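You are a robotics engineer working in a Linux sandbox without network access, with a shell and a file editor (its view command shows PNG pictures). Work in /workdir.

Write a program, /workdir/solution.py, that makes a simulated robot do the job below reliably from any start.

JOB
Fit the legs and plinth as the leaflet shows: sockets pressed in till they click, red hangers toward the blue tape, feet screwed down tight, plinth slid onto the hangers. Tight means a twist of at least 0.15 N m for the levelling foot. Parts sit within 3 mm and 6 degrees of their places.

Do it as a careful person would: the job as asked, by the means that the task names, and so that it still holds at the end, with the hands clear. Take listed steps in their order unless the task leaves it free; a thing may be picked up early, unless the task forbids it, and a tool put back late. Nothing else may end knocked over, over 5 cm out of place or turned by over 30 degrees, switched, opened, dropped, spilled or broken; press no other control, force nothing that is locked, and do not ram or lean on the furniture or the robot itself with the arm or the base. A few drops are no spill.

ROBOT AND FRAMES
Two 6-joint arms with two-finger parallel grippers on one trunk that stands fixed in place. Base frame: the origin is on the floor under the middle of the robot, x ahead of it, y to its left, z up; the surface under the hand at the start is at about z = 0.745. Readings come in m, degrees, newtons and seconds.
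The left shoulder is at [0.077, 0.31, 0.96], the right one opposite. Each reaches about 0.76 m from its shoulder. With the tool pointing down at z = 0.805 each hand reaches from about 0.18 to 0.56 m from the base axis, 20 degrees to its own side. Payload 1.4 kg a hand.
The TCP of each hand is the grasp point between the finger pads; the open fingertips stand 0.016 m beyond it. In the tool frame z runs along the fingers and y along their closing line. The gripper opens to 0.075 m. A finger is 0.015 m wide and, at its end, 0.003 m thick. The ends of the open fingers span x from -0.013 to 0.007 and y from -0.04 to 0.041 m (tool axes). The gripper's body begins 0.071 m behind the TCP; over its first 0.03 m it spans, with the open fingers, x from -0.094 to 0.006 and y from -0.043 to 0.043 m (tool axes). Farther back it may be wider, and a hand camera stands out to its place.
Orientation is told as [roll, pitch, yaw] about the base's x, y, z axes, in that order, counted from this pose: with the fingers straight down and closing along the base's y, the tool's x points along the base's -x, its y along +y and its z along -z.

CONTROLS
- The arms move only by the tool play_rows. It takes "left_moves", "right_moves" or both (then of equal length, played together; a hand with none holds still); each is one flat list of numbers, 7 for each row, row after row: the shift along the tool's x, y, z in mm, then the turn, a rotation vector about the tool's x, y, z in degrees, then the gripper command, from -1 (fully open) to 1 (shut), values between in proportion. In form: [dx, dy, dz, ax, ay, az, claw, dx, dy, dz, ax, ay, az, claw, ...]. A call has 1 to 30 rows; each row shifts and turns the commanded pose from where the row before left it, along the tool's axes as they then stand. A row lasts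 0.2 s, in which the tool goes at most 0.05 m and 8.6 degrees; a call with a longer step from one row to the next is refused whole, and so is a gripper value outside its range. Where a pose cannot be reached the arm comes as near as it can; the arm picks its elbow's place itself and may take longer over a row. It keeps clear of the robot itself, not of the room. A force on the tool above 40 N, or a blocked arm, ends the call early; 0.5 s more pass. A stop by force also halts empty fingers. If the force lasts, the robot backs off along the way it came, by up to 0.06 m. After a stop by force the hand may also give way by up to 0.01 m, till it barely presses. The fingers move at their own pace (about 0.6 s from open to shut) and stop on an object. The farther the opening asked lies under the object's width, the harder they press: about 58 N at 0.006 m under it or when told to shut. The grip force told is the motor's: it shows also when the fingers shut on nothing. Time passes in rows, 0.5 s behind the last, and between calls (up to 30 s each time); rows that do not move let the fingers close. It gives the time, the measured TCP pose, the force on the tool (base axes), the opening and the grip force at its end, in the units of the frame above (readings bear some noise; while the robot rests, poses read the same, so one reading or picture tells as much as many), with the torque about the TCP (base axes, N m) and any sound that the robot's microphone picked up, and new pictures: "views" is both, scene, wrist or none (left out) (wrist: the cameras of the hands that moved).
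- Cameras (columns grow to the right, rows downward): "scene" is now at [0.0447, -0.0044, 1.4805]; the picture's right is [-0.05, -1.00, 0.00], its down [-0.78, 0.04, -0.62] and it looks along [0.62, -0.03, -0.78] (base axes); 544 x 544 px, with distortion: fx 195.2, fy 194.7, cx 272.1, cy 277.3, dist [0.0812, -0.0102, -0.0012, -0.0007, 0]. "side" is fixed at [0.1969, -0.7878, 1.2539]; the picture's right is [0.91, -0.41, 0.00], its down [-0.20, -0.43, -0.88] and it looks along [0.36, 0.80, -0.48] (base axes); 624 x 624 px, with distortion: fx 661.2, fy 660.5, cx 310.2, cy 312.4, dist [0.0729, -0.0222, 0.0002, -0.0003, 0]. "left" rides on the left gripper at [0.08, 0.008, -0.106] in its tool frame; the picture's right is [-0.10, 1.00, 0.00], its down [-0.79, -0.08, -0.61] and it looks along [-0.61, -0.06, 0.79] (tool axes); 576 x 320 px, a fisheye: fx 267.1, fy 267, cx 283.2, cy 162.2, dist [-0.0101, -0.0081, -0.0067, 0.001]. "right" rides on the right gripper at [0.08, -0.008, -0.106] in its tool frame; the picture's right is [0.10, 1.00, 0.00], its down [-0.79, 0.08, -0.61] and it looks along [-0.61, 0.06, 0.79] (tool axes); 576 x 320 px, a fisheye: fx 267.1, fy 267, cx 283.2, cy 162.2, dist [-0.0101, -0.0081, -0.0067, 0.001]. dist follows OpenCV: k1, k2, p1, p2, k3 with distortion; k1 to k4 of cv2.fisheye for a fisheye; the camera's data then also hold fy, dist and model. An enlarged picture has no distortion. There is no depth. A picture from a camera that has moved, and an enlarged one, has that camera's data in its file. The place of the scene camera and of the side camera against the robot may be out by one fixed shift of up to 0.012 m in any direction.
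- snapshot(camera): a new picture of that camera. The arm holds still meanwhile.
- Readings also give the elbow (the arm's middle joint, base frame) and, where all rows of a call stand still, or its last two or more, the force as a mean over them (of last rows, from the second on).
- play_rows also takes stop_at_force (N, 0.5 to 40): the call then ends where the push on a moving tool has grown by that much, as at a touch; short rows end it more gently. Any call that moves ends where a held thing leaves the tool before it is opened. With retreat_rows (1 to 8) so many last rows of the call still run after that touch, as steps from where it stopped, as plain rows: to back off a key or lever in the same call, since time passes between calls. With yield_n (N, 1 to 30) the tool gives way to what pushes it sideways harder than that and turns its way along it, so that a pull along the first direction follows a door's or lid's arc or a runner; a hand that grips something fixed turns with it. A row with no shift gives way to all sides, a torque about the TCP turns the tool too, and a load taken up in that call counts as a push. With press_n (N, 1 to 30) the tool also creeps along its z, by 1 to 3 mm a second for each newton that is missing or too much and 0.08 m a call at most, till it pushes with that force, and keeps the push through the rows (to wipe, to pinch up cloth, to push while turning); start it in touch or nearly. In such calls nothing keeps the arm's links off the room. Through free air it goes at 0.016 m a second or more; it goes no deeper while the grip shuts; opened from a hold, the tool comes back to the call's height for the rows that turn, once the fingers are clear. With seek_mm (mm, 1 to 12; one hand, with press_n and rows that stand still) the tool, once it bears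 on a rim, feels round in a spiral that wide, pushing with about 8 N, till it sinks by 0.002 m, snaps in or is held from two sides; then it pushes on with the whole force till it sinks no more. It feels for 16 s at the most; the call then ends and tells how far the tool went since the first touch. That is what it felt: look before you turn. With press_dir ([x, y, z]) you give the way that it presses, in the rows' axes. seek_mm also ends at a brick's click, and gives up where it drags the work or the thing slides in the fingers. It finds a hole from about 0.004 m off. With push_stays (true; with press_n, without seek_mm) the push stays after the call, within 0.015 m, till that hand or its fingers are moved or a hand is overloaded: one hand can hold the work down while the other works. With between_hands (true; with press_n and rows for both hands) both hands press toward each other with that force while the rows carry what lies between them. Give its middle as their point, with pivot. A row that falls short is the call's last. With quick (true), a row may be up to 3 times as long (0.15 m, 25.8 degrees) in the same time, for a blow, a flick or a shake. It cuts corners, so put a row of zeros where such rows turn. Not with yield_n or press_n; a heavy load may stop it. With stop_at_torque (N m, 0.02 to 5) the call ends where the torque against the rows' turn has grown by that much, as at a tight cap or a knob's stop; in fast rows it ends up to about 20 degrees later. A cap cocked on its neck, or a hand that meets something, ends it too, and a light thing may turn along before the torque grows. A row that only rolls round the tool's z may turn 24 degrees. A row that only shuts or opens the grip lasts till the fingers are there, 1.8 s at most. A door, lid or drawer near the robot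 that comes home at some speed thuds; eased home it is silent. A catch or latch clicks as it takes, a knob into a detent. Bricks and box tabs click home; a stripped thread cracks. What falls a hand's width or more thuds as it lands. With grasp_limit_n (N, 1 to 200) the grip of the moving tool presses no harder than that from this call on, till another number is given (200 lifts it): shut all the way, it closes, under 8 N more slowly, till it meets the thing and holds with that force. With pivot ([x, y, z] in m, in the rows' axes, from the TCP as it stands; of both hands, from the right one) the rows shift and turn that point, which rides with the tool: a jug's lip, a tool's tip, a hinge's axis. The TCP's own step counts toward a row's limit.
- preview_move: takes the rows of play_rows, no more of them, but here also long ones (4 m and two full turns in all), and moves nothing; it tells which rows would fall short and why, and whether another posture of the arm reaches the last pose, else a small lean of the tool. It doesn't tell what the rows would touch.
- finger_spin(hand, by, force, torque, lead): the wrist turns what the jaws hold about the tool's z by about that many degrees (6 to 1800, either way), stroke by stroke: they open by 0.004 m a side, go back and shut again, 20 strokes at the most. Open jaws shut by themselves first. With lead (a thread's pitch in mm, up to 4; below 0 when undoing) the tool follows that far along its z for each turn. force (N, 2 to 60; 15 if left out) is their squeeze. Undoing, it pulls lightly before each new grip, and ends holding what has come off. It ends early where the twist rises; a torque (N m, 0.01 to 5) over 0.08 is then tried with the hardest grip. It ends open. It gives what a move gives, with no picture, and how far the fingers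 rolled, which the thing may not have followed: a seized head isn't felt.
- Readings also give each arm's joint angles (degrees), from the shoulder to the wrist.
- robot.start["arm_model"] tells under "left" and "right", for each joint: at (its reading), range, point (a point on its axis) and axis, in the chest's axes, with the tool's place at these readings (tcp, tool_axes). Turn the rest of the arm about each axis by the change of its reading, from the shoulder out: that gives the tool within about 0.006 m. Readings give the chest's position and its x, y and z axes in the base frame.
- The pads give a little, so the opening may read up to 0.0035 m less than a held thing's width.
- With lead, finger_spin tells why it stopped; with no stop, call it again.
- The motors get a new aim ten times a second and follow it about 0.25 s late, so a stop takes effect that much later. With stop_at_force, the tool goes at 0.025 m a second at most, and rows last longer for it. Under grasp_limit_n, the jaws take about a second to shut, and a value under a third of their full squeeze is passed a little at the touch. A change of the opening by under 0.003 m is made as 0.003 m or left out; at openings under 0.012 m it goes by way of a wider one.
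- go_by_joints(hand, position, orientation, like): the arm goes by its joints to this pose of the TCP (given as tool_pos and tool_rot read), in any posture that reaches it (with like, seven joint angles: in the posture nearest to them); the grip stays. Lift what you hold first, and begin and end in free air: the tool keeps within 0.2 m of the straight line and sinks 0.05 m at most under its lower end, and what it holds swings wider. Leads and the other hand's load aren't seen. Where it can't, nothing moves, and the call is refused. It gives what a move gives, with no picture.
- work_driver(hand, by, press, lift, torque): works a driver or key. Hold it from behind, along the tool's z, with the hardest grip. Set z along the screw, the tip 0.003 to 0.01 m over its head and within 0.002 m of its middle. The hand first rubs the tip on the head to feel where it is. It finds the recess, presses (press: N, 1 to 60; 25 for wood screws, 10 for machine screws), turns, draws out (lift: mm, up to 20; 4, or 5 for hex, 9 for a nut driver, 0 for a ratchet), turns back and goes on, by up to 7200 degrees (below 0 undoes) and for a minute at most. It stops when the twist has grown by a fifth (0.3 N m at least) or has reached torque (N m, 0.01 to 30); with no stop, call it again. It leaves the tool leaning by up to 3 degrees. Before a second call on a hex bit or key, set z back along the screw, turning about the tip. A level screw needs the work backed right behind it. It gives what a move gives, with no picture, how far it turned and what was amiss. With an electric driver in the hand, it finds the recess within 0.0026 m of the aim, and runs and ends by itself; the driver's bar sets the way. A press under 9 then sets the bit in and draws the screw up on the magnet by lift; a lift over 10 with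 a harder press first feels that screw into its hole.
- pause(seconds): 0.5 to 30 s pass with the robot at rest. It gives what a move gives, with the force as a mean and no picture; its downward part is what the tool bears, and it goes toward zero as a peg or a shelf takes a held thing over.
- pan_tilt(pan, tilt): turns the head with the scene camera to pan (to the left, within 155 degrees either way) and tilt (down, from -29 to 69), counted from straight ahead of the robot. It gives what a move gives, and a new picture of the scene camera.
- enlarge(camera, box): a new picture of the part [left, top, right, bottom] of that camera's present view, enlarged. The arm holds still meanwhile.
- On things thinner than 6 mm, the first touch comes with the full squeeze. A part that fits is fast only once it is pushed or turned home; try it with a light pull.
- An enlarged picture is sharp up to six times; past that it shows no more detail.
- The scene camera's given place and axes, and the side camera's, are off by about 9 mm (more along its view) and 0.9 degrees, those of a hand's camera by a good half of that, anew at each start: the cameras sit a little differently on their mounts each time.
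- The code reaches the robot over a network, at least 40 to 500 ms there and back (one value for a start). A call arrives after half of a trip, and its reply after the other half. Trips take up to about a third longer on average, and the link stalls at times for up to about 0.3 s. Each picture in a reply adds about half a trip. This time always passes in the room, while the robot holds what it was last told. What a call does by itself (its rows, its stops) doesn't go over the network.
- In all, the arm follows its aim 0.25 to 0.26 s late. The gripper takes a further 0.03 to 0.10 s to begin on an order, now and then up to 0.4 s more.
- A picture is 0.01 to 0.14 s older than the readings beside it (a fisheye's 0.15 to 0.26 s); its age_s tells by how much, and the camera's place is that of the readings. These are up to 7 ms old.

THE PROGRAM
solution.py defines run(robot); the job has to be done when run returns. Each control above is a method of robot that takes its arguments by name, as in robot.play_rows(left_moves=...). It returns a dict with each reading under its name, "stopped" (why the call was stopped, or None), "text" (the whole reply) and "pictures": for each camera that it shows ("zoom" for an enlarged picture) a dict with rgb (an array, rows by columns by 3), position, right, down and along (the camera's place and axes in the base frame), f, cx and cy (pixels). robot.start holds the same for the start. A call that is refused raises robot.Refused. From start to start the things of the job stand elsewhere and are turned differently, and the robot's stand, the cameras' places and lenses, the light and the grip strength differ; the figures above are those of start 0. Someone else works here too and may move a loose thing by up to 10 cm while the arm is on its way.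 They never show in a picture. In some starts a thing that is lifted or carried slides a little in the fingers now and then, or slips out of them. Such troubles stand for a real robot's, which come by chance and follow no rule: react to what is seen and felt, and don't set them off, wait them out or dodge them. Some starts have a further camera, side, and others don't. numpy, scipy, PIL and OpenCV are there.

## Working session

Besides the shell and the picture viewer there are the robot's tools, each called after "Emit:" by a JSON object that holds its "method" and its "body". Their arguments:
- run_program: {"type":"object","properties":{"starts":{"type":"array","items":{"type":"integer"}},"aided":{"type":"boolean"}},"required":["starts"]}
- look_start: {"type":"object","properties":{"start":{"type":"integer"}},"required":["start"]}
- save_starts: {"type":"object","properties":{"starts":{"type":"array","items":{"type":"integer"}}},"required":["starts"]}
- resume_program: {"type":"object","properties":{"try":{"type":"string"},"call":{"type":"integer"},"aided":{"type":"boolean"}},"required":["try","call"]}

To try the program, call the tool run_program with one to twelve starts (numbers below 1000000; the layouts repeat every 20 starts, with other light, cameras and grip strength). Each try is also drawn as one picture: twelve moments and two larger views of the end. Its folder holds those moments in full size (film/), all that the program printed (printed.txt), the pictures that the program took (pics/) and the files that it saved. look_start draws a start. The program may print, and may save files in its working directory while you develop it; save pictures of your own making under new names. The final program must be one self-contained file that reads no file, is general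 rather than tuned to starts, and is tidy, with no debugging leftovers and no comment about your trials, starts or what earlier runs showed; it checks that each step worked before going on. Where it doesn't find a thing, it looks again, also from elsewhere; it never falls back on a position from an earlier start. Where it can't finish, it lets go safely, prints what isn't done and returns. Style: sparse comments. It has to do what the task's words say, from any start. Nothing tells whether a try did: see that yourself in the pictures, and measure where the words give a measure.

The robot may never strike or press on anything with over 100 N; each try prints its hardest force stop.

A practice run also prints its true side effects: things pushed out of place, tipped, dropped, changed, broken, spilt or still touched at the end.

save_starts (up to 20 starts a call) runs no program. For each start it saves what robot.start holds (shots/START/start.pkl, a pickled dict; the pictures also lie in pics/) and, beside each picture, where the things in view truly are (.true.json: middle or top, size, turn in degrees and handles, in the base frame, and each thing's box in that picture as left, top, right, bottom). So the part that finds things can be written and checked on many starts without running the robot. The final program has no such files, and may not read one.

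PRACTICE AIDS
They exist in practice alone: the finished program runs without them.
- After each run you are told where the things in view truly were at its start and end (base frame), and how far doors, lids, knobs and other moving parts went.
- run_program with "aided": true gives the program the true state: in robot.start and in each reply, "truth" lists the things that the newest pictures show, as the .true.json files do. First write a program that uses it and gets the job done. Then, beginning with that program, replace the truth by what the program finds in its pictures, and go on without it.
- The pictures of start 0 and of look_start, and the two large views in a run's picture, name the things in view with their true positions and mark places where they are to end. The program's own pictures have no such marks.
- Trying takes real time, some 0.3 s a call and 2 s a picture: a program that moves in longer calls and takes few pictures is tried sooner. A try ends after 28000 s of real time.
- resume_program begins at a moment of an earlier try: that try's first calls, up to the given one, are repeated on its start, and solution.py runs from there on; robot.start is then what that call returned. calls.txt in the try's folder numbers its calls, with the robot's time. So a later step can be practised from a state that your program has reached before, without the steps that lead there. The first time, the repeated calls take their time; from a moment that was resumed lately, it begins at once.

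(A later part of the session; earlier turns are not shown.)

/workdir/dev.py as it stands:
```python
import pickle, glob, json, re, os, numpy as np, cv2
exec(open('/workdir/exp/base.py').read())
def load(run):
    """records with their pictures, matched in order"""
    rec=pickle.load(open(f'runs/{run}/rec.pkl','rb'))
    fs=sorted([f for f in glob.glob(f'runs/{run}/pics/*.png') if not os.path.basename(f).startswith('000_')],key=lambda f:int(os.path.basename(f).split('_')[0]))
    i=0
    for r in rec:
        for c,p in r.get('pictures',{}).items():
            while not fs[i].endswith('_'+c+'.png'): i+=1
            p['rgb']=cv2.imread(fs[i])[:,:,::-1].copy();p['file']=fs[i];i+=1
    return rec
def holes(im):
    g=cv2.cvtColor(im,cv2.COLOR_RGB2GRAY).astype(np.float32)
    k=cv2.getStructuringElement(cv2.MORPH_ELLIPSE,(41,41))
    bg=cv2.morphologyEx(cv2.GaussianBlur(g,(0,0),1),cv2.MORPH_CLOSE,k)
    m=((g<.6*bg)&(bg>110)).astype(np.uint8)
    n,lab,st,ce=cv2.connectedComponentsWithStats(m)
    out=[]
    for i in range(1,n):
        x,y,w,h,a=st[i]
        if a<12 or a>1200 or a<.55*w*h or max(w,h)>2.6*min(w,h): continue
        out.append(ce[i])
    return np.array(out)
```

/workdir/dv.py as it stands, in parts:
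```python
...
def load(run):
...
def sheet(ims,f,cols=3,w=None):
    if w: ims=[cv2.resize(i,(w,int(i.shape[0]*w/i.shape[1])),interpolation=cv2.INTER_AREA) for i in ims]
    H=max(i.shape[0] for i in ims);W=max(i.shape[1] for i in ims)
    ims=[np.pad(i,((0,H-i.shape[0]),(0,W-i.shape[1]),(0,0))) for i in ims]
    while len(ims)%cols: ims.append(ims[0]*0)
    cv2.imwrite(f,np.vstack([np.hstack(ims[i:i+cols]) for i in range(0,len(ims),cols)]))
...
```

```bash
cd /workdir; cat exp/base.py dv.py mk.sh t3.py
```

```text
import math, pickle
import numpy as np
import cv2
from scipy.spatial.transform import Rotation as Rot
np.set_printoptions(precision=4,suppress=True,linewidth=200)
DOWN=np.diag([-1.,1,-1])
def rv(v): return Rot.from_rotvec(v).as_matrix()
def log(R): return Rot.from_matrix(R).as_rotvec()
def rx(a): return rv([math.radians(a),0,0])
def ry(a): return rv([0,math.radians(a),0])
def rz(a): return rv([0,0,math.radians(a)])
def ori(yaw,lean=0): return rz(yaw)@ry(-lean)@DOWN
def pose(r,h): return np.array(r[h+'_tool_pos']),Rot.from_euler('xyz',r[h+'_tool_rot'],degrees=True).as_matrix()@DOWN
def rows_between(p0,R0,p1,R1,g,mm=30,deg=6,n=None):
    w=log(R0.T@R1)
    n=n or max(1,int(math.ceil(max(np.linalg.norm(p1-p0)*1000/mm,np.degrees(np.linalg.norm(w))/deg))))
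    out=[];R=R0
    for i in range(n):
        out.append([*(R.T@(p1-p0)/n*1000),*np.degrees(w/n),g]);R=R@rv(w/n)
    return out
class Bot:
    def __init__(s,robot):
        s.r=robot;s.last=robot.start;s.cmd={h:pose(robot.start,h) for h in('left','right')};s.g={'left':-1,'right':-1};s.rec=[]
    def play(s,h,rows,**k):
        for i in range(0,len(rows),30):
            s.last=s.r.play_rows(**{h+'_moves':[float(x) for r in rows[i:i+30] for x in r]},**k)
            if s.last['stopped']: print('stopped',s.last['stopped']);break
        return s.last
    def go(s,h,p,R,g=None,mm=30,deg=6,hold=0,**k):
        if g is not None:s.g[h]=g
        p=np.array(p,float)
        rows=rows_between(*s.cmd[h],p,R,s.g[h],mm,deg)+[[0]*6+[s.g[h]]]*hold
        s.cmd[h]=(p,R)
        return s.play(h,rows,**k)
    def err(s,h):
        p,R=pose(s.last,h)
        return np.round((p-s.cmd[h][0])*1000,1),np.round(np.degrees(log(R@s.cmd[h][1].T)),1)
    def zoom(s,c,box,tag=''):
        r=s.r.enlarge(camera=c,box=[int(b) for b in box]);s.keep(r,tag);return r
    def keep(s,r,tag=''):
        s.rec.append(dict(tag=tag,**{k:(v if k!='pictures' else {c:{a:b for a,b in p.items() if a!='rgb'} for c,p in v.items()}) for k,v in r.items()}))
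    def save(s): pickle.dump(s.rec,open('rec.pkl','wb'))
BASE={'left':np.array([.06,.3,.96]),'right':np.array([.06,-.3,.96])}
FORE=math.hypot(.245,.06);FA=math.atan2(.06,.245)
def ik(h,p,R):
    w=np.asarray(p)-R@[.044,0,.1663]-BASE[h]
    a=math.atan2(w[1],w[0]);Q=rv([0,0,-a])@R;z=Q[:,2]
    side=math.asin(np.clip(z[1],-1,1));lean=math.atan2(z[0],-z[2])
    r=math.hypot(w[0],w[1])-.02-.074*math.sin(lean);v=w[2]+.074*math.cos(lean)
    d=math.hypot(r,v)
    if d>.264+FORE-1e-4: return None
    up=math.atan2(v,r)+math.acos(np.clip((.264**2+d*d-FORE**2)/(2*.264*d),-1,1))
    fo=math.atan2(v-.264*math.sin(up),r-.264*math.cos(up))
    q2=math.pi/2-up;q4=math.pi/2+(FA-fo)-q2;q5=math.pi-lean-q2-q4
    N=(rv([0,-lean,0])@rv([side,0,0])@DOWN).T@Q
    roll=math.atan2(N[1,0],N[0,0])
    return np.degrees([a,q2,q4,q5,side,roll])
def proj(pic,P):
    P=np.atleast_2d(P)-pic['position'];c=np.stack([P@pic['right'],P@pic['down'],P@pic['along']],1)
    x,y=c[:,0]/c[:,2],c[:,1]/c[:,2];m=pic.get('model')
    if m=='fisheye':
        r=np.hypot(c[:,0],c[:,1]);t=np.arctan2(r,c[:,2]);k=pic['dist'];s=t*(1+k[0]*t**2+k[1]*t**4+k[2]*t**6+k[3]*t**8)/np.maximum(r,1e-9);x,y=c[:,0]*s,c[:,1]*s
    elif m=='radial':
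        k=pic['dist'];r2=x*x+y*y;s=1+k[0]*r2+k[1]*r2*r2;x,y=x*s+2*k[2]*x*y+k[3]*(r2+2*x*x),y*s+k[2]*(r2+2*y*y)+2*k[3]*x*y
    return np.stack([pic['f']*x+pic['cx'],pic.get('fy',pic['f'])*y+pic['cy']],1)
def box_of(pic,P,pad=0):
    u=proj(pic,P);H,W=pic['rgb'].shape[:2]
    return [max(0,u[:,0].min()-pad),max(0,u[:,1].min()-pad),min(W,u[:,0].max()+pad),min(H,u[:,1].max()+pad)]
import pickle, glob, json, os, sys, time
for _f in sorted(glob.glob('/workdir/src/*.py')): exec(compile(open(_f).read(),_f,'exec'))
np.set_printoptions(precision=4,suppress=True,linewidth=200)
def load(run):
    rec=pickle.load(open(f'/workdir/runs/{run}/rec.pkl','rb'))
    fs=sorted([f for f in glob.glob(f'/workdir/runs/{run}/pics/*.png') if not os.path.basename(f).startswith('000_')],key=lambda f:int(os.path.basename(f).split('_')[0]))
    i=0
    for r in rec:
        for c,p in r.get('pictures',{}).items():
            while not fs[i].endswith('_'+c+'.png'): i+=1
            p['rgb']=cv2.imread(fs[i])[:,:,::-1].copy();p['file']=fs[i];i+=1
    return rec
def loadpic(f):
    p=json.load(open(f[:-4]+'.json'));p={k:(np.array(v) if isinstance(v,list) else v) for k,v in p.items()};p['rgb']=cv2.imread(f)[:,:,::-1].copy();return p
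def draw(view,items,scale=1,gamma=.6,blockers=()):
    im=(255*(view.rgb/255.)**gamma).astype(np.uint8)[:,:,::-1].copy()
    im=cv2.resize(im,None,fx=scale,fy=scale,interpolation=cv2.INTER_CUBIC)
    for sh,T in items:
        P,u,n=seen_edges(sh,T,view,blockers)
        for q in (u+.5)*scale-.5: cv2.circle(im,(int(round(q[0]*8)),int(round(q[1]*8))),8,(0,255,0),-1,cv2.LINE_AA,3)
    return im
def sheet(ims,f,cols=3,w=None):
    if w: ims=[cv2.resize(i,(w,int(i.shape[0]*w/i.shape[1])),interpolation=cv2.INTER_AREA) for i in ims]
    H=max(i.shape[0] for i in ims);W=max(i.shape[1] for i in ims)
    ims=[np.pad(i,((0,H-i.shape[0]),(0,W-i.shape[1]),(0,0))) for i in ims]
    while len(ims)%cols: ims.append(ims[0]*0)
    cv2.imwrite(f,np.vstack([np.hstack(ims[i:i+cols]) for i in range(0,len(ims),cols)]))
def fit_dims(maker,dims,obs,prior,rounds=(6,4,3,3,2,2,2),fixed={}):
    """obs: list of [view,T,blockers]; refines dims (dict) and poses"""
    names=list(dims);x=np.array([dims[n] for n in names],float);x0=x.copy();anch=[o[1] for o in obs]
    for reach in rounds:
        sh=maker(**dict(zip(names,x)),**fixed);alt=[maker(**dict(zip(names,x+d*.02)),**fixed) for d in np.eye(len(x))]
        n=len(x)+6*len(obs);H=np.zeros((n,n));b=np.zeros(n);H[:len(x),:len(x)]=np.eye(len(x))*.3;b[:len(x)]=(x0-x)*.3;sup=[]
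        for k,(v,T,bl) in enumerate(obs):
            P,u,nr=seen_edges(sh,T,v,bl);gap,cl=find_edges(v,u,nr,reach);W=apply(T,P);C=apply(inv(v.T),W)
            g=np.c_[nr,-(nr*C[:,:2]).sum(1)/C[:,2]]*v.f/C[:,2:]@v.T[:3,:3].T
            J=np.zeros((len(P),n));i=len(x)+6*k;J[:,i:i+6]=np.c_[g,np.cross(W-T[:3,3],g)]
            for j,a in enumerate(alt):
                P2,u2,n2=seen_edges(a,T,v,bl);D=np.linalg.norm(P[:,None]-P2[None],axis=2);m=D.argmin(1)
                J[:,j]=((u2[m]-u)*nr).sum(1)/.02*(D.min(1)<6e-5)
            w=cl/(1+(gap/(.35*reach))**2)**2;H+=J.T@(J*w[:,None]);b+=J.T@(gap*w)
            H[i:i+6,i:i+6]+=prior;b[i:i+6]+=prior@offset(T,anch[k]);sup.append((cl*(abs(gap)<1.5)).mean())
        d=np.linalg.solve(H,b);x+=d[:len(x)]
        for k,o in enumerate(obs): o[1]=nudged(o[1],d[len(x)+6*k:len(x)+6*k+6])
    print({n:round(float(a),2) for n,a in zip(names,x)},'sd',np.sqrt(np.diag(np.linalg.inv(H)))[:len(x)],'support',np.round(sup,2))
    return dict(zip(names,x))
#!/bin/sh
cat exp/base.py "$@" > solution.py
from dev import *
from t2 import HO,camR,pin
from scipy.optimize import least_squares
import sys
def fk(h,q):
    a,q2,q4,q5,side,roll=np.radians(q)
    up=math.pi/2-q2;fo=FA-(q4-math.pi/2+q2);lean=math.pi-q2-q4-q5
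    r=.02+.264*math.cos(up)+FORE*math.cos(fo)+.074*math.sin(lean);v=.264*math.sin(up)+FORE*math.sin(fo)-.074*math.cos(lean)
    Z=rv([0,0,a]);R=Z@rv([0,-lean,0])@rv([side,0,0])@DOWN@rv([0,0,roll])
    return BASE[h]+Z@[r,0,v]+R@[.044,0,.1663],R
def grav(h,q):
    # lever arms of a point mass near the gripper
    def f(q):
        p,R=fk(h,q);return (p+R@[-.04,0,-.11])[2]
    return np.array([(f(q+d*.01)-f(q))/math.radians(.01) for d in np.eye(6)])
for run in sys.argv[1:]:
  D=pickle.load(open(f'runs/{run}/pnp.pkl','rb'));D=[d for d in D if d['ok'].sum()>=8]
  fl=D[0]['fl']
  prev={}
  for d in D:
    h=d['h'];p,R=pose(d['mv'],h);d['q']=ik(h,p,R);d['g']=grav(h,d['q']);d['mt']=R.T@(d['pic']['position']-p);d['mR']=R.T@camR(d['pic'])
  for h in('left','right'):
    m=np.array([d['mt'] for d in D if d['h']==h]);print(h,'mount',m.mean(0),m.std(0))
  M={h:(np.mean([d['mt'] for d in D if d['h']==h],0),Rot.from_matrix([d['mR'] for d in D if d['h']==h]).mean().as_matrix()) for h in('left','right')}
  for mode in(0,1):
    def cam(d,x):
        h=d['h'];y=x[3:21] if h=='left' else x[21:39]
        p,R=fk(h,d['q']+y[:6]+mode*y[12:18]*d['g']*10)
        return R@rv(np.radians(y[6:9]))@M[h][1],p+R@(M[h][0]+y[9:12]/1000)
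    def board(x): return HO@rz(fl['yaw']+x[2]).T+fl['centre']+[x[0]/1000,x[1]/1000,.009]
    def res(x):
        P=board(x);o=[(pin(d['pic'],*cam(d,x),P[d['ok']])-d['m']).ravel() for d in D]
        pr=np.r_[[3,3,3],np.tile([.2]*6+[1]*3+[.2]*3+[.5]*6,2)]
        return np.concatenate(o+[x*pr])
    r=least_squares(res,np.zeros(39),loss='soft_l1');x=r.x
    print(run,mode,'rms px',np.sqrt((r.fun[:-39]**2).mean()),'board',x[:3]);print(np.round(x[3:].reshape(2,18),2))
    e=[]
    for d in D:
        R,t=cam(d,x);P0=HO@rz(fl['yaw']).T+fl['centre']+[0,0,.009];Rb=rz(x[2]);c=P0.mean(0);c1=board(x).mean(0)
        Rt=Rb@d['R'];tt=Rb@(d['t']-c)+c1;tip=M[d['h']][1].T@(-M[d['h']][0])
        e.append(np.r_[((tt+Rt@tip)-(t+R@tip))*1000,np.degrees(log(Rt@R.T))])
    e=np.array(e);print(' tcp resid mad',np.median(np.abs(e),0)*1.48,'max',np.abs(e).max(0))
```

View /workdir/start0/pics/000_side.png

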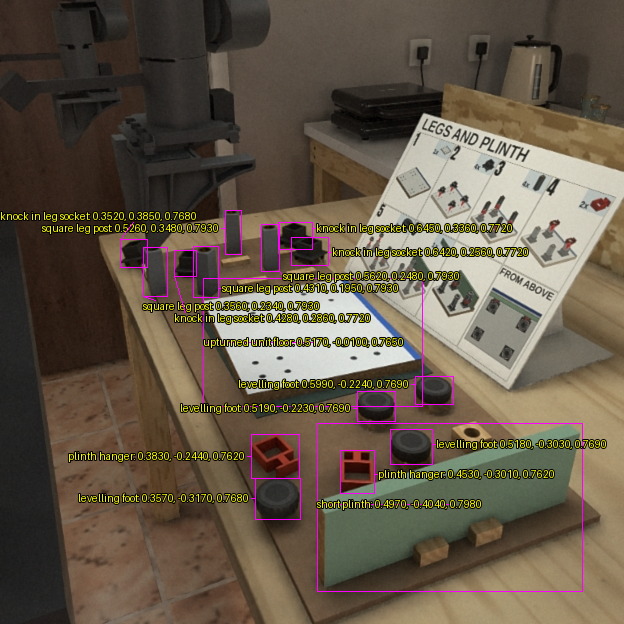

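```bash
cd /workdir; cat survey.py; python3 survey.py | head -150; ls runs runs/002_start0/pics | head -80
```

```text
import pickle, json, numpy as np, glob
for i in range(20):
    s=pickle.load(open(f'shots/{i}/start.pkl','rb'))
    th={}
    for f in glob.glob(f'shots/{i}/pics/*.true.json'):
        for t in json.load(open(f))['things']:
            th[(t['name'],tuple(t['centre']))]=t
    print('==',i,list(s['pictures']),'L',s['left_tool_pos'],'R',s['right_tool_pos'],s['head pan, tilt'],s['chest position'])
    for nm in ['upturned unit floor','knock in leg socket','square leg post','plinth hanger','levelling foot','short plinth']:
        print('  ',nm[-6:],' | '.join('%.3f %.3f %.3f y%d%s'%(*t['centre'],t['yaw'],(' T%d'%t['tilt'] if t['tilt'] else '')) for (n,c),t in sorted(th.items()) if n==nm), [t['size'] for (n,c),t in th.items() if n==nm][0] if i==0 or nm in('upturned unit floor',) else '')
    o=[(n,c) for (n,c) in th if n not in ['upturned unit floor','knock in leg socket','square leg post','plinth hanger','levelling foot','short plinth']]
    if o: print(o)
== 0 ['scene', 'right', 'left', 'side'] L [0.27, 0.4564, 0.9762] R [0.2861, -0.1707, 1.0298] [-2.8, 51.7] [0.0001, -0.0, 0.9599]
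    floor 0.517 -0.010 0.765 y-94 [0.268, 0.24, 0.018]
   socket 0.352 0.385 0.768 y53 T15 | 0.428 0.286 0.772 y-30 | 0.642 0.256 0.772 y-154 | 0.645 0.336 0.772 y-64 [0.05, 0.05, 0.036]
   g post 0.356 0.234 0.793 y-1 | 0.431 0.195 0.793 y44 | 0.526 0.348 0.793 y71 | 0.562 0.248 0.793 y-9 [0.026, 0.026, 0.078]
   hanger 0.383 -0.244 0.762 y-170 | 0.453 -0.301 0.762 y-27 [0.035, 0.05, 0.016]
   g foot 0.357 -0.317 0.768 y0 | 0.518 -0.303 0.769 y-91 | 0.519 -0.223 0.769 y-91 | 0.599 -0.224 0.769 y-91 [0.044, 0.044, 0.029]
   plinth 0.497 -0.404 0.798 y179 [0.268, 0.024, 0.088]
== 1 ['scene', 'right', 'left', 'side'] L [0.2739, 0.4438, 0.9747] R [0.337, -0.208, 0.9759] [-3.4, 62.7] [0.0001, -0.0001, 0.9599]
    floor 0.565 -0.040 0.765 y-90 [0.268, 0.24, 0.018]
   socket 0.468 0.270 0.772 y117 | 0.513 0.169 0.773 y117 T2 | 0.519 0.390 0.768 y85 T15 | 0.648 0.328 0.772 y7 
   g post 0.397 0.306 0.793 y64 | 0.409 0.194 0.793 y-72 | 0.604 0.152 0.793 y105 | 0.766 0.306 0.758 y11 T90 
   hanger 0.400 -0.038 0.762 y-148 | 0.502 -0.317 0.762 y-176 
   g foot 0.415 -0.233 0.768 y-171 | 0.568 -0.277 0.769 y39 T1 | 0.577 -0.366 0.768 y-14 | 0.686 -0.348 0.768 y-9 
   plinth 0.550 -0.421 0.798 y180 
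== 2 ['scene', 'right', 'left', 'side'] L [0.2867, 0.427, 0.9738] R [0.3519, -0.2387, 0.9759] [-3.8, 62.0] [-0.0001, 0.0002, 0.96]
    floor 0.509 -0.059 0.765 y-90 [0.268, 0.24, 0.018]
   socket 0.367 0.375 0.768 y2 T15 | 0.510 0.312 0.772 y-79 | 0.532 0.232 0.773 y-129 T2 | 0.624 0.328 0.772 y-30 
   g post 0.343 0.291 0.793 y-47 | 0.353 0.118 0.793 y20 | 0.421 0.161 0.793 y-97 | 0.442 0.252 0.793 y167 
   hanger 0.342 -0.201 0.762 y-65 | 0.430 -0.383 0.762 y79 
   g foot 0.451 -0.263 0.768 y-179 | 0.515 -0.339 0.769 y-90 | 0.607 -0.365 0.769 y127 T2 | 0.622 -0.277 0.769 y-173 T2 
   plinth 0.495 -0.439 0.798 y-180 
== 3 ['scene', 'right', 'left', 'side'] L [0.3062, 0.1334, 0.9764] R [0.2999, -0.1475, 1.0204] [5.2, 63.4] [-0.0001, -0.0002, 0.9601]
    floor 0.408 0.012 0.765 y-90 [0.268, 0.24, 0.018]
   socket 0.281 0.333 0.772 y164 | 0.366 0.349 0.772 y25 T1 | 0.454 0.392 0.772 y-93 | 0.552 0.386 0.768 y136 T12 
   g post 0.243 0.017 0.793 y135 | 0.264 0.225 0.793 y-134 | 0.272 0.409 0.793 y-164 | 0.450 0.293 0.793 y175 
   hanger 0.236 -0.301 0.761 y-116 T15 | 0.345 -0.258 0.762 y157 
   g foot 0.348 -0.168 0.768 y14 | 0.416 -0.268 0.769 y-90 | 0.496 -0.267 0.769 y-90 | 0.543 -0.162 0.768 y-170 
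   plinth 0.431 -0.337 0.798 y6 
== 4 ['scene', 'right', 'left', 'side'] L [0.2431, 0.4829, 0.9757] R [0.2774, -0.4397, 0.9749] [6.8, 62.6] [0.0, 0.0, 0.9598]
    floor 0.433 0.060 0.765 y-13 [0.268, 0.24, 0.018]
   socket 0.455 0.275 0.773 y-90 | 0.460 0.483 0.768 y-98 T15 | 0.545 0.418 0.772 y21 | 0.588 0.313 0.772 y38 
   g post 0.303 0.383 0.793 y21 | 0.390 0.463 0.793 y22 | 0.520 0.250 0.793 y-122 | 0.574 0.240 0.793 y12 
   hanger 0.318 -0.133 0.762 y-77 | 0.363 -0.255 0.762 y-28 
   g foot 0.448 -0.267 0.768 y-173 | 0.460 -0.164 0.769 y-48 T2 | 0.550 -0.140 0.769 y-90 | 0.552 -0.256 0.769 y145 T1 
   plinth 0.450 -0.321 0.798 y-180 
== 5 ['scene', 'right', 'left', 'side'] L [0.2424, 0.4846, 0.9754] R [0.2786, -0.4393, 1.0156] [10.7, 66.0] [-0.0, -0.0, 0.96]
    floor 0.513 0.101 0.765 y-89 [0.268, 0.24, 0.018]
   socket 0.339 0.382 0.768 y92 T15 | 0.401 0.504 0.772 y-92 | 0.488 0.453 0.772 y-166 | 0.587 0.318 0.773 y-89 
   g post 0.340 0.279 0.793 y156 | 0.442 0.339 0.793 y-90 | 0.470 0.519 0.793 y-93 | 0.682 0.331 0.777 y-177 T56 
   hanger 0.345 -0.100 0.762 y-43 T18 | 0.451 -0.176 0.762 y-160 
   g foot 0.328 0.085 0.759 y-47 T45 | 0.428 -0.087 0.768 y159 | 0.525 -0.207 0.769 y-19 T2 | 0.652 -0.155 0.768 y131 
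   plinth 0.507 -0.280 0.798 y-179 
== 6 ['scene', 'right', 'left', 'side'] L [0.2924, 0.1632, 1.0117] R [0.2704, -0.4559, 0.974] [9.9, 60.2] [0.0001, -0.0002, 0.9601]
    floor 0.456 0.079 0.765 y-91 [0.268, 0.24, 0.018]
   socket 0.283 0.218 0.768 y81 T15 | 0.295 0.449 0.772 y-61 | 0.459 0.467 0.772 y39 | 0.552 0.464 0.772 y-100 
   g post 0.307 0.121 0.793 y-178 | 0.341 0.316 0.793 y16 | 0.389 0.351 0.793 y-37 | 0.519 0.409 0.793 y-2 
   hanger 0.377 -0.210 0.762 y-94 | 0.407 -0.140 0.762 y-150 
   g foot 0.475 -0.249 0.768 y-105 | 0.484 -0.138 0.769 y-80 T2 | 0.537 -0.203 0.769 y-91 | 0.571 -0.136 0.769 y34 T1 
   plinth 0.435 -0.302 0.798 y179 
== 7 ['scene', 'right', 'left', 'side'] L [0.3381, 0.2014, 0.9759] R [0.3102, -0.1208, 0.9759] [9.2, 63.7] [-0.0002, 0.0003, 0.96]
    floor 0.414 0.109 0.765 y-91 [0.268, 0.24, 0.018]
   socket 0.244 0.403 0.768 y-70 T15 | 0.365 0.541 0.768 y168 T15 | 0.498 0.452 0.772 y107 T1 | 0.530 0.367 0.772 y-143 
   g post 0.254 0.204 0.793 y-71 | 0.262 0.293 0.793 y-14 | 0.305 0.592 0.758 y-6 T90 | 0.494 0.293 0.793 y62 
   hanger 0.243 0.000 0.762 y137 | 0.342 -0.160 0.762 y79 
   g foot 0.215 -0.142 0.767 y-87 T94 | 0.330 -0.305 0.769 y96 T1 | 0.427 -0.143 0.769 y68 T2 | 0.566 -0.132 0.759 y86 
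   plinth 0.523 -0.302 0.798 y25 
== 8 ['scene', 'right', 'left', 'side'] L [0.2773, 0.439, 0.9754] R [0.2794, -0.1811, 1.0331] [-2.9, 62.0] [0.0002, 0.0001, 0.96]
    floor 0.458 -0.034 0.765 y-89 [0.268, 0.24, 0.018]
   socket 0.279 0.311 0.768 y84 T15 | 0.417 0.282 0.773 y-25 T2 | 0.427 0.390 0.768 y-33 T15 | 0.538 0.383 0.768 y-100 T15 
   g post 0.295 0.030 0.793 y-25 | 0.399 0.173 0.793 y-80 | 0.521 0.248 0.793 y-86 | 0.565 0.246 0.793 y-55 
   hanger 0.297 -0.350 0.762 y-58 | 0.385 -0.296 0.762 y8 
   g foot 0.293 -0.238 0.768 y57 | 0.459 -0.290 0.769 y-9 T2 | 0.499 -0.226 0.769 y12 T1 | 0.585 -0.317 0.768 y-152 T45 
   plinth 0.449 -0.415 0.798 y-179 
== 9 ['scene', 'right', 'left', 'side'] L [0.3306, 0.2155, 0.9756] R [0.2633, -0.0721, 1.0202] [11.5, 62.7] [0.0, 0.0, 0.96]
    floor 0.413 0.097 0.765 y-90 [0.268, 0.24, 0.018]
   socket 0.243 0.351 0.768 y110 T15 | 0.446 0.502 0.772 y-92 | 0.527 0.286 0.772 y46 T1 | 0.560 0.413 0.768 y-6 T15 
   g post 0.302 0.479 0.793 y-95 | 0.355 0.402 0.793 y-179 | 0.367 0.577 0.758 y66 T90 | 0.418 0.378 0.793 y-64 
   hanger 0.261 -0.099 0.762 y-61 | 0.352 -0.234 0.762 y88 
   g foot 0.289 -0.177 0.768 y-100 | 0.357 -0.144 0.768 y-14 | 0.467 -0.161 0.769 y1 T1 | 0.566 -0.165 0.759 y-136 
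   plinth 0.400 -0.284 0.798 y-180 
== 10 ['scene', 'right', 'left', 'side'] L [0.2726, 0.4458, 0.9746] R [0.3021, -0.1407, 1.0158] [2.0, 68.8] [-0.0001, 0.0001, 0.9601]
    floor 0.458 -0.012 0.765 y-89 [0.268, 0.24, 0.018]
   socket 0.419 0.178 0.773 y57 T2 | 0.458 0.332 0.772 y68 T1 | 0.565 0.245 0.772 y-13 | 0.573 0.355 0.772 y-105 
   g post 0.308 0.300 0.793 y-4 | 0.328 0.440 0.784 y-74 | 0.339 0.259 0.793 y-78 | 0.484 0.444 0.784 y122 
   hanger 0.371 -0.268 0.762 y111 | 0.378 -0.195 0.762 y-142 
   g foot 0.443 -0.313 0.769 y-86 T2 | 0.467 -0.212 0.769 y-89 | 0.550 -0.253 0.768 y45 | 0.562 -0.182 0.769 y-172 T2 
   plinth 0.450 -0.393 0.798 y-179 
== 11 ['scene', 'right', 'left', 'side'] L [0.3037, 0.1373, 0.9761] R [0.2954, -0.1563, 0.9761] [0.2, 60.7] [0.0001, 0.0002, 0.96]
    floor 0.465 0.010 0.765 y-90 [0.268, 0.24, 0.018]
   socket 0.358 0.197 0.772 y-47 | 0.427 0.297 0.773 y-112 T2 | 0.472 0.396 0.772 y-109 | 0.573 0.394 0.772 y37 
   g post 0.312 0.278 0.793 y-5 | 0.349 0.340 0.793 y103 | 0.637 0.189 0.783 y91 T36 | 0.673 0.239 0.760 y-112 T89 
   hanger 0.300 -0.233 0.762 y129 | 0.402 -0.308 0.762 y-153 
   g foot 0.283 -0.054 0.759 y10 | 0.432 -0.207 0.768 y82 | 0.470 -0.270 0.769 y-90 | 0.584 -0.288 0.769 y111 T1 
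   plinth 0.450 -0.371 0.798 y-180 
== 12 ['scene', 'right', 'left', 'side'] L [0.2637, 0.0745, 1.0132] R [0.2281, -0.4964, 0.9744] [2.3, 61.2] [-0.0, 0.0001, 0.9601]
    floor 0.475 0.012 0.765 y-91 [0.268, 0.24, 0.018]
   socket 0.321 0.435 0.768 y-144 T15 | 0.436 0.342 0.773 y-154 T2 | 0.468 0.227 0.773 y-91 | 0.558 0.226 0.773 y-91 
   g post 0.286 0.250 0.784 y-92 | 0.306 -0.033 0.793 y-43 | 0.333 0.207 0.793 y89 | 0.339 0.321 0.793 y-165 
   hanger 0.297 -0.250 0.761 y66 T17 | 0.340 -0.354 0.762 y-152 
   g foot 0.440 -0.269 0.769 y81 T1 | 0.478 -0.189 0.769 y-91 | 0.558 -0.190 0.769 y-91 | 0.600 -0.281 0.768 y-136 
   plinth 0.580 -0.412 0.798 y19 
== 13 ['scene', 'right', 'left', 'side'] L [0.2552, 0.4727, 0.9752] R [0.2683, -0.4545, 0.9753] [7.8, 55.7] [0.0, -0.0, 0.9599]
    floor 0.506 0.079 0.765 y-89 [0.268, 0.24, 0.018]
   socket 0.437 0.471 0.768 y132 T15 | 0.506 0.306 0.772 y-52 | 0.588 0.461 0.772 y113 | 0.637 0.374 0.768 y-153 T15 
   g post 0.350 0.186 0.793 y178 | 0.397 0.377 0.793 y-35 | 0.426 0.254 0.793 y-86 | 0.504 0.427 0.793 y-77 
   hanger 0.362 -0.234 0.762 y103 | 0.456 -0.167 0.762 y140 
   g foot 0.357 -0.160 0.768 y-70 | 0.494 -0.253 0.769 y-138 T1 | 0.606 -0.174 0.769 y-25 T2 | 0.622 -0.253 0.769 y-132 T2 
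   plinth 0.509 -0.334 0.798 y-178 
== 14 ['scene', 'right', 'left', 'side'] L [0.2958, 0.4064, 0.9708] R [0.2135, -0.5072, 1.0038] [-0.2, 57.5] [0.0, 0.0001, 0.9599]
    floor 0.515 -0.095 0.765 y-89 [0.268, 0.24, 0.018]
   socket 0.346 0.102 0.768 y-179 T15 | 0.361 0.339 0.768 y-84 T15 | 0.557 0.310 0.772 y110 | 0.599 0.180 0.772 y-114 T1 
   g post 0.401 0.381 0.758 y-179 T90 | 0.415 0.157 0.793 y6 | 0.493 0.176 0.793 y114 | 0.621 0.078 0.793 y-122 
   hanger 0.348 -0.108 0.762 y166 | 0.430 -0.392 0.762 y-52 
   g foot 0.329 -0.301 0.759 y-89 T45 | 0.499 -0.356 0.769 y5 T2 | 0.522 -0.295 0.769 y-89 | 0.634 -0.405 0.769 y179 T1 
   plinth 0.584 -0.507 0.798 y19 
== 15 ['scene', 'right', 'left', 'side'] L [0.325, 0.2222, 0.9771] R [0.2889, -0.4236, 0.9758] [7.0, 68.8] [-0.0001, 0.0001, 0.96]
    floor 0.348 0.073 0.765 y180 [0.268, 0.24, 0.018]
   socket 0.247 0.240 0.768 y-152 T15 | 0.372 0.371 0.772 y89 | 0.383 0.468 0.772 y-64 | 0.568 0.458 0.768 y25 T15 
   g post 0.260 0.425 0.793 y-20 | 0.370 0.291 0.793 y-106 | 0.492 0.223 0.795 y-59 | 0.546 0.268 0.793 y-172 
   hanger 0.254 -0.181 0.762 y-24 | 0.324 -0.079 0.762 y92 
   g foot 0.390 -0.191 0.769 y-79 T1 | 0.422 -0.097 0.769 y-90 | 0.535 -0.102 0.769 y25 T1 | 0.553 -0.216 0.768 y-94 
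   plinth 0.401 -0.278 0.798 y180 
== 16 ['scene', 'right', 'left', 'side'] L [0.2973, 0.1518, 0.9763] R [0.3182, -0.0998, 0.9756] [8.4, 62.7] [0.0, 0.0001, 0.9602]
    floor 0.414 0.035 0.765 y-90 [0.268, 0.24, 0.018]
   socket 0.297 0.231 0.772 y172 | 0.314 0.304 0.772 y157 | 0.395 0.451 0.772 y149 | 0.418 0.349 0.773 y-66 
   g post 0.248 0.296 0.793 y121 | 0.252 0.421 0.793 y141 | 0.289 0.522 0.758 y-5 T90 | 0.614 0.361 0.758 y-93 T90 
   hanger 0.253 -0.178 0.762 y106 | 0.298 -0.278 0.762 y19 
   g foot 0.247 -0.112 0.768 y-83 | 0.254 0.111 0.768 y-103 | 0.382 -0.251 0.769 y-131 T1 | 0.565 -0.216 0.764 y-29 T64 
   plinth 0.398 -0.346 0.798 y180 
== 17 ['scene', 'right', 'left', 'side'] L [0.2537, 0.4735, 0.9755] R [0.3147, -0.1103, 0.9758] [7.9, 56.1] [0.0001, 0.0001, 0.96]
    floor 0.465 0.060 0.765 y-90 [0.268, 0.24, 0.018]
   socket 0.383 0.248 0.772 y-36 | 0.425 0.332 0.772 y-141 T1 | 0.514 0.292 0.773 y128 T2 | 0.605 0.369 0.768 y-12 T15 
   g post 0.368 0.523 0.758 y100 T90 | 0.458 0.411 0.793 y-104 | 0.532 0.443 0.793 y-79 | 0.537 0.394 0.793 y-9 
   hanger 0.295 -0.102 0.762 y165 | 0.332 -0.247 0.762 y167 
   g foot 0.456 -0.256 0.769 y122 T1 | 0.470 -0.140 0.769 y-90 | 0.584 -0.127 0.769 y106 T1 | 0.600 -0.234 0.768 y43 
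   plinth 0.450 -0.321 0.798 y-180 
== 18 ['scene', 'right', 'left', 'side'] L [0.305, 0.1346, 0.9762] R [0.3001, -0.1439, 1.0039] [1.7, 60.8] [-0.0001, -0.0001, 0.9601]
    floor 0.473 -0.005 0.765 y-91 [0.268, 0.24, 0.018]
   socket 0.373 0.207 0.772 y-159 | 0.379 0.291 0.772 y0 | 0.501 0.392 0.772 y-25 | 0.560 0.303 0.773 y-91 
   g post 0.304 -0.033 0.793 y73 | 0.339 0.390 0.793 y134 | 0.390 0.442 0.784 y133 | 0.586 0.393 0.793 y164 
   hanger 0.295 0.027 0.760 y-155 T16 | 0.342 -0.320 0.762 y-159 
   g foot 0.474 -0.206 0.769 y-91 | 0.511 -0.330 0.768 y158 | 0.554 -0.207 0.769 y-91 | 0.598 -0.319 0.768 y149 
   plinth 0.450 -0.386 0.798 y179 
== 19 ['scene', 'right', 'left', 'side'] L [0.2646, 0.4562, 0.9751] R [0.301, -0.1435, 0.9757] [3.8, 65.3] [0.0, 0.0001, 0.96]
    floor 0.407 0.015 0.765 y-90 [0.268, 0.24, 0.018]
   socket 0.253 0.383 0.772 y-51 | 0.365 0.195 0.772 y112 T1 | 0.470 0.196 0.772 y-19 T1 | 0.547 0.278 0.768 y119 T15 
   g post 0.379 0.402 0.793 y-96 | 0.437 0.382 0.793 y-171 | 0.464 0.425 0.793 y164 | 0.525 0.413 0.793 y169 
   hanger 0.318 -0.164 0.762 y-131 | 0.327 -0.251 0.762 y94 
   g foot 0.414 -0.185 0.769 y-90 | 0.420 -0.296 0.769 y36 T1 | 0.479 -0.144 0.768 y156 T45 | 0.533 -0.264 0.768 y-99 
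   plinth 0.395 -0.366 0.798 y-180 
runs:
002_start0
003_start0
004_start0
004_start8
005_start1
005_start7
006_start20
006_start21
006_start22
006_start23
006_start24
006_start25
006_start26
006_start27
006_start28
006_start29
006_start30
006_start31
007_start32
007_start33
007_start34
007_start35
007_start36
007_start37
007_start38
007_start39
008_start0

runs/002_start0/pics:
000_left.json
000_left.png
000_right.json
000_right.png
000_scene.json
000_scene.png
000_side.json
000_side.png
001_zoom.json
001_zoom.png
002_zoom.json
002_zoom.png
003_zoom.json
003_zoom.png
004_zoom.json
004_zoom.png
005_zoom.json
005_zoom.png
006_zoom.json
006_zoom.png
007_zoom.json
007_zoom.png
008_zoom.json
008_zoom.png
009_zoom.json
009_zoom.png
010_zoom.json
010_zoom.png
011_zoom.json
011_zoom.png
012_zoom.json
012_zoom.png
```

```bash
cd /workdir; python3 -c "
import cv2,glob,numpy as np
fs=sorted(glob.glob('runs/002_start0/pics/0*_zoom.png'))
ims=[cv2.resize(cv2.imread(f),(400,400)) for f in fs]
cv2.imwrite('/tmp/a.png',np.vstack([np.hstack(ims[i:i+4]) for i in range(0,12,4)]))
"; cat shots/0/pics/000_scene.true.json | head -c 1500; cat exp/e5.py
```

```text
{"time_s": 0.0, "things": [{"name": "upturned unit floor", "centre": [0.517, -0.01, 0.765], "size": [0.268, 0.24, 0.018], "yaw": -94.0, "tilt": 0, "foot_top_z": [0.756, 0.774], "box": [233, 268, 301, 317]}, {"name": "square leg post", "centre": [0.562, 0.248, 0.793], "size": [0.026, 0.026, 0.078], "yaw": -9.0, "tilt": 0, "foot_top_z": [0.754, 0.832], "box": [202, 272, 214, 288]}, {"name": "square leg post", "centre": [0.431, 0.195, 0.793], "size": [0.026, 0.026, 0.078], "yaw": 44.0, "tilt": 0, "foot_top_z": [0.754, 0.832], "box": [209, 297, 223, 315]}, {"name": "square leg post", "centre": [0.526, 0.348, 0.793], "size": [0.026, 0.026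, 0.078], "yaw": 71.0, "tilt": 0, "foot_top_z": [0.754, 0.832], "box": [174, 280, 190, 296]}, {"name": "square leg post", "centre": [0.356, 0.234, 0.793], "size": [0.026, 0.026, 0.078], "yaw": -1.0, "tilt": 0, "foot_top_z": [0.754, 0.832], "box": [195, 317, 210, 333]}, {"name": "plinth hanger", "centre": [0.383, -0.244, 0.762], "size": [0.035, 0.05, 0.016], "yaw": -170.0, "tilt": 0, "foot_top_z": [0.754, 0.77], "box": [320, 311, 336, 322]}, {"name": "plinth hanger", "centre": [0.453, -0.301, 0.762], "size": [0.035, 0.05, 0.016], "yaw": -27.0, "tilt": 0, "foot_top_z": [0.754, 0.77], "box": [331, 295, 344, 306]}, {"name": "short plinth", "centre": [0.497, -0.404, 0.798], "size": [0.268, 0.024, 0.088], "yaw": 179.0, "tilt": 0, "foot_top_z": [0.754, 0.842], "box": [354, 255, 384, 320]}, {"name": "knock in leg socket", "centre": [0.352, 0.385, 0.768], def run(robot):
    b=Bot(robot);h='right'
    b.go('left',[.1,.53,.98],ori(80))
    sc=robot.start['pictures']['side']
    u=proj(sc,[.517,-.01,.774])[0]
    b.go(h,[.1,-.53,.98],ori(-80))
    b.zoom('side',[u[0]-120,u[1]-120,u[0]+120,u[1]+120],'sb')
    b.go(h,[.3,-.3,.98],ori(0))
    R0=np.stack([-sc['right'],sc['along'],sc['down']],1);R0=rv(log(R0))
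    p=np.array([.365,-.33,.93])
    for a in(0,-90,90):
        R=R0@rz(a);print(ik(h,p,R))
        r=b.go(h,p,R,hold=3,g=-1);b.keep(r,'mv')
        u=proj(sc,p+R@[-.02,0,-.1])[0];w=175;u=np.clip(u,w,624-w)
        b.zoom('side',[u[0]-w,u[1]-w,u[0]+w,u[1]+w],'hand')
        u=proj(sc,p+R@[-.01,0,-.025])[0];w=75;u=np.clip(u,w,624-w)
        b.zoom('side',[u[0]-w,u[1]-w,u[0]+w,u[1]+w],'fing')
    b.go(h,[.3,-.3,.98],ori(0));b.go(h,[.44,-.04,.9],ori(20,15));b.go(h,[.47,-.02,.83],ori(20,15))
    for g in(-1,-.4,.2,.6,-1):
        r=b.go(h,*b.cmd[h],g=g,hold=6);b.keep(r,'mv');print(g,r['right_width'],r['right_grip_force'])
        b.zoom(h,[160,70,410,300],'fw')
    b.go(h,[.3,-.2,.98],ori(0))
    b.save()
```

View /tmp/a.png

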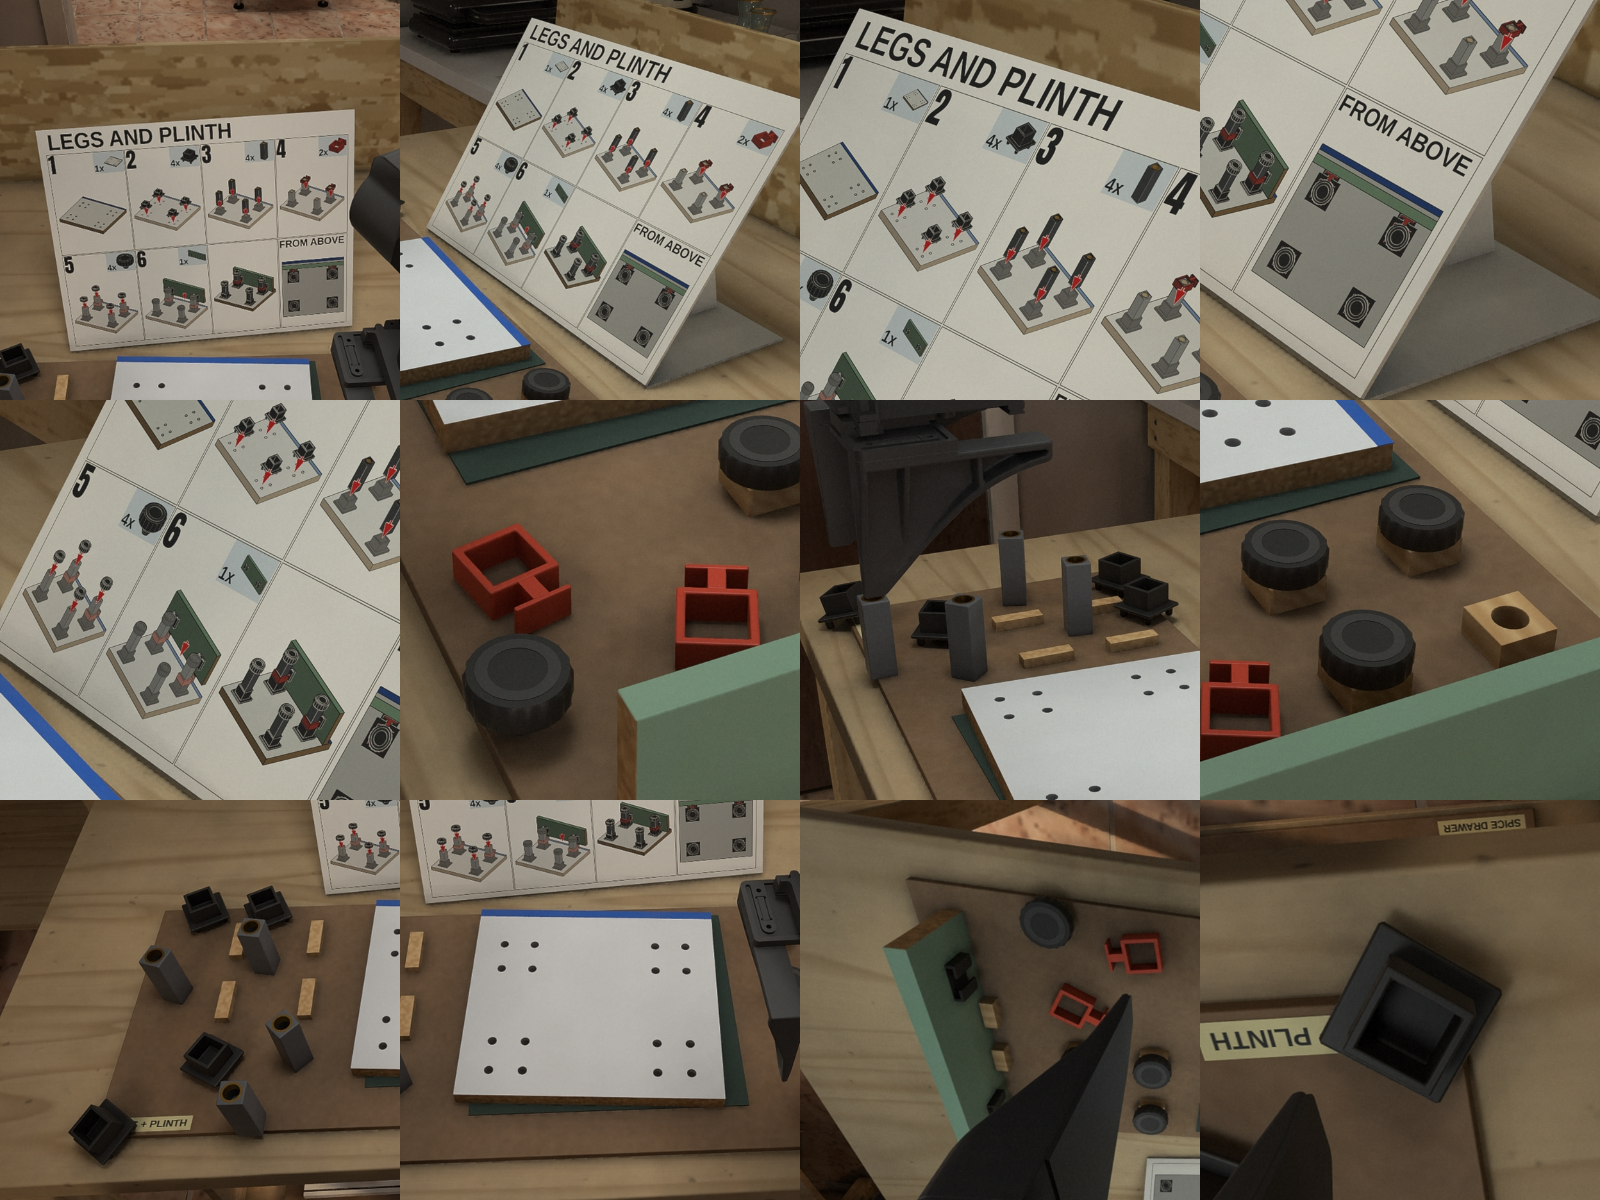

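```bash
cd /workdir; cat > t10.py <<'E'
from dv import *
rec=load('008_start0')
ims=[]
for r in rec:
    if r['tag']=='fw':
        p=r['pictures']['zoom'];print(p['rgb'].shape,p['f'],p['cx'],p['cy'])
        ims.append((255*(p['rgb']/255.)**.55).astype(np.uint8)[:,:,::-1])
sheet(ims[:4],'/tmp/a.png',2)
print([ (k,v) for k,v in rec[-2].items() if k not in('pictures','truth')])
print({k:v for k,v in p.items() if k!='rgb'})
E
python3 t10.py
```

```text
(576, 576, 3) 506.9 282.8 228.3
(576, 576, 3) 506.9 282.8 228.3
(576, 576, 3) 506.9 282.8 228.3
(576, 576, 3) 506.9 282.8 228.3
(576, 576, 3) 506.9 282.8 228.3
[('tag', 'mv'), ('stopped', None), ('text', "clock: 48.2\nleft_tool_pos: [0.0995, 0.5287, 0.9789]\nleft_tool_rot: [0.2, -0.2, 79.7]\nleft_ft_force: [-0.3, -0.4, -0.3]\nleft_mean force: [-0.02, -0.5, -0.18]\nleft_ft_torque: [0.01, 0.01, 0.03]\nleft_width: 0.075\nleft_grip_force: 0.1\nleft_joint angles: [-80.0, 0.6, 0.0, 104.2, 75.0, 90.2, -0.3]\nleft_elbow: [0.064, 0.3221, 1.2241]\nright_tool_pos: [0.4688, -0.0204, 0.8313]\nright_tool_rot: [0.1, -14.9, 19.8]\nright_ft_force: [0.3, -1.4, 0.0]\nright_mean force: [-0.57, -0.52, 0.07]\nright_ft_torque: [0.02, 0.0, -0.03]\nright_width: 0.0747\nright_grip_force: 0.1\nright_joint angles: [34.3, 52.1, 0.0, 62.4, 51.0, 93.6, 14.1]\nright_elbow: [0.2491, -0.1711, 1.1221]\nright joints allow a turn about the tool's z of: [100.0, -130.0]\nchest position: [0.0001, -0.0, 0.9599]\nchest axes: [[1.0, 0.0, 0.0], [0.0, 1.0, 0.0], [0.0, 0.0, 1.0]]\nhead pan, tilt: [-2.8, 51.7]"), ('clock', 48.2), ('left_tool_pos', [0.0995, 0.5287, 0.9789]), ('left_tool_rot', [0.2, -0.2, 79.7]), ('left_ft_force', [-0.3, -0.4, -0.3]), ('left_mean force', [-0.02, -0.5, -0.18]), ('left_ft_torque', [0.01, 0.01, 0.03]), ('left_width', 0.075), ('left_grip_force',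 0.1), ('left_joint angles', [-80.0, 0.6, 0.0, 104.2, 75.0, 90.2, -0.3]), ('left_elbow', [0.064, 0.3221, 1.2241]), ('right_tool_pos', [0.4688, -0.0204, 0.8313]), ('right_tool_rot', [0.1, -14.9, 19.8]), ('right_ft_force', [0.3, -1.4, 0.0]), ('right_mean force', [-0.57, -0.52, 0.07]), ('right_ft_torque', [0.02, 0.0, -0.03]), ('right_width', 0.0747), ('right_grip_force', 0.1), ('right_joint angles', [34.3, 52.1, 0.0, 62.4, 51.0, 93.6, 14.1]), ('right_elbow', [0.2491, -0.1711, 1.1221]), ("right joints allow a turn about the tool's z of", [100.0, -130.0]), ('chest position', [0.0001, -0.0, 0.9599]), ('chest axes', [[1.0, 0.0, 0.0], [0.0, 1.0, 0.0], [0.0, 0.0, 1.0]]), ('head pan, tilt', [-2.8, 51.7])]
{'position': array([ 0.3729, -0.0634,  0.9145]), 'right': array([-0.426 ,  0.9044, -0.0239]), 'down': array([0.5407, 0.2757, 0.7947]), 'along': array([ 0.7253,  0.3257, -0.6066]), 'f': 506.9, 'cx': 282.8, 'cy': 228.3, 'age_s': 0.192, 'file': '/workdir/runs/008_start0/pics/035_zoom.png'}
```

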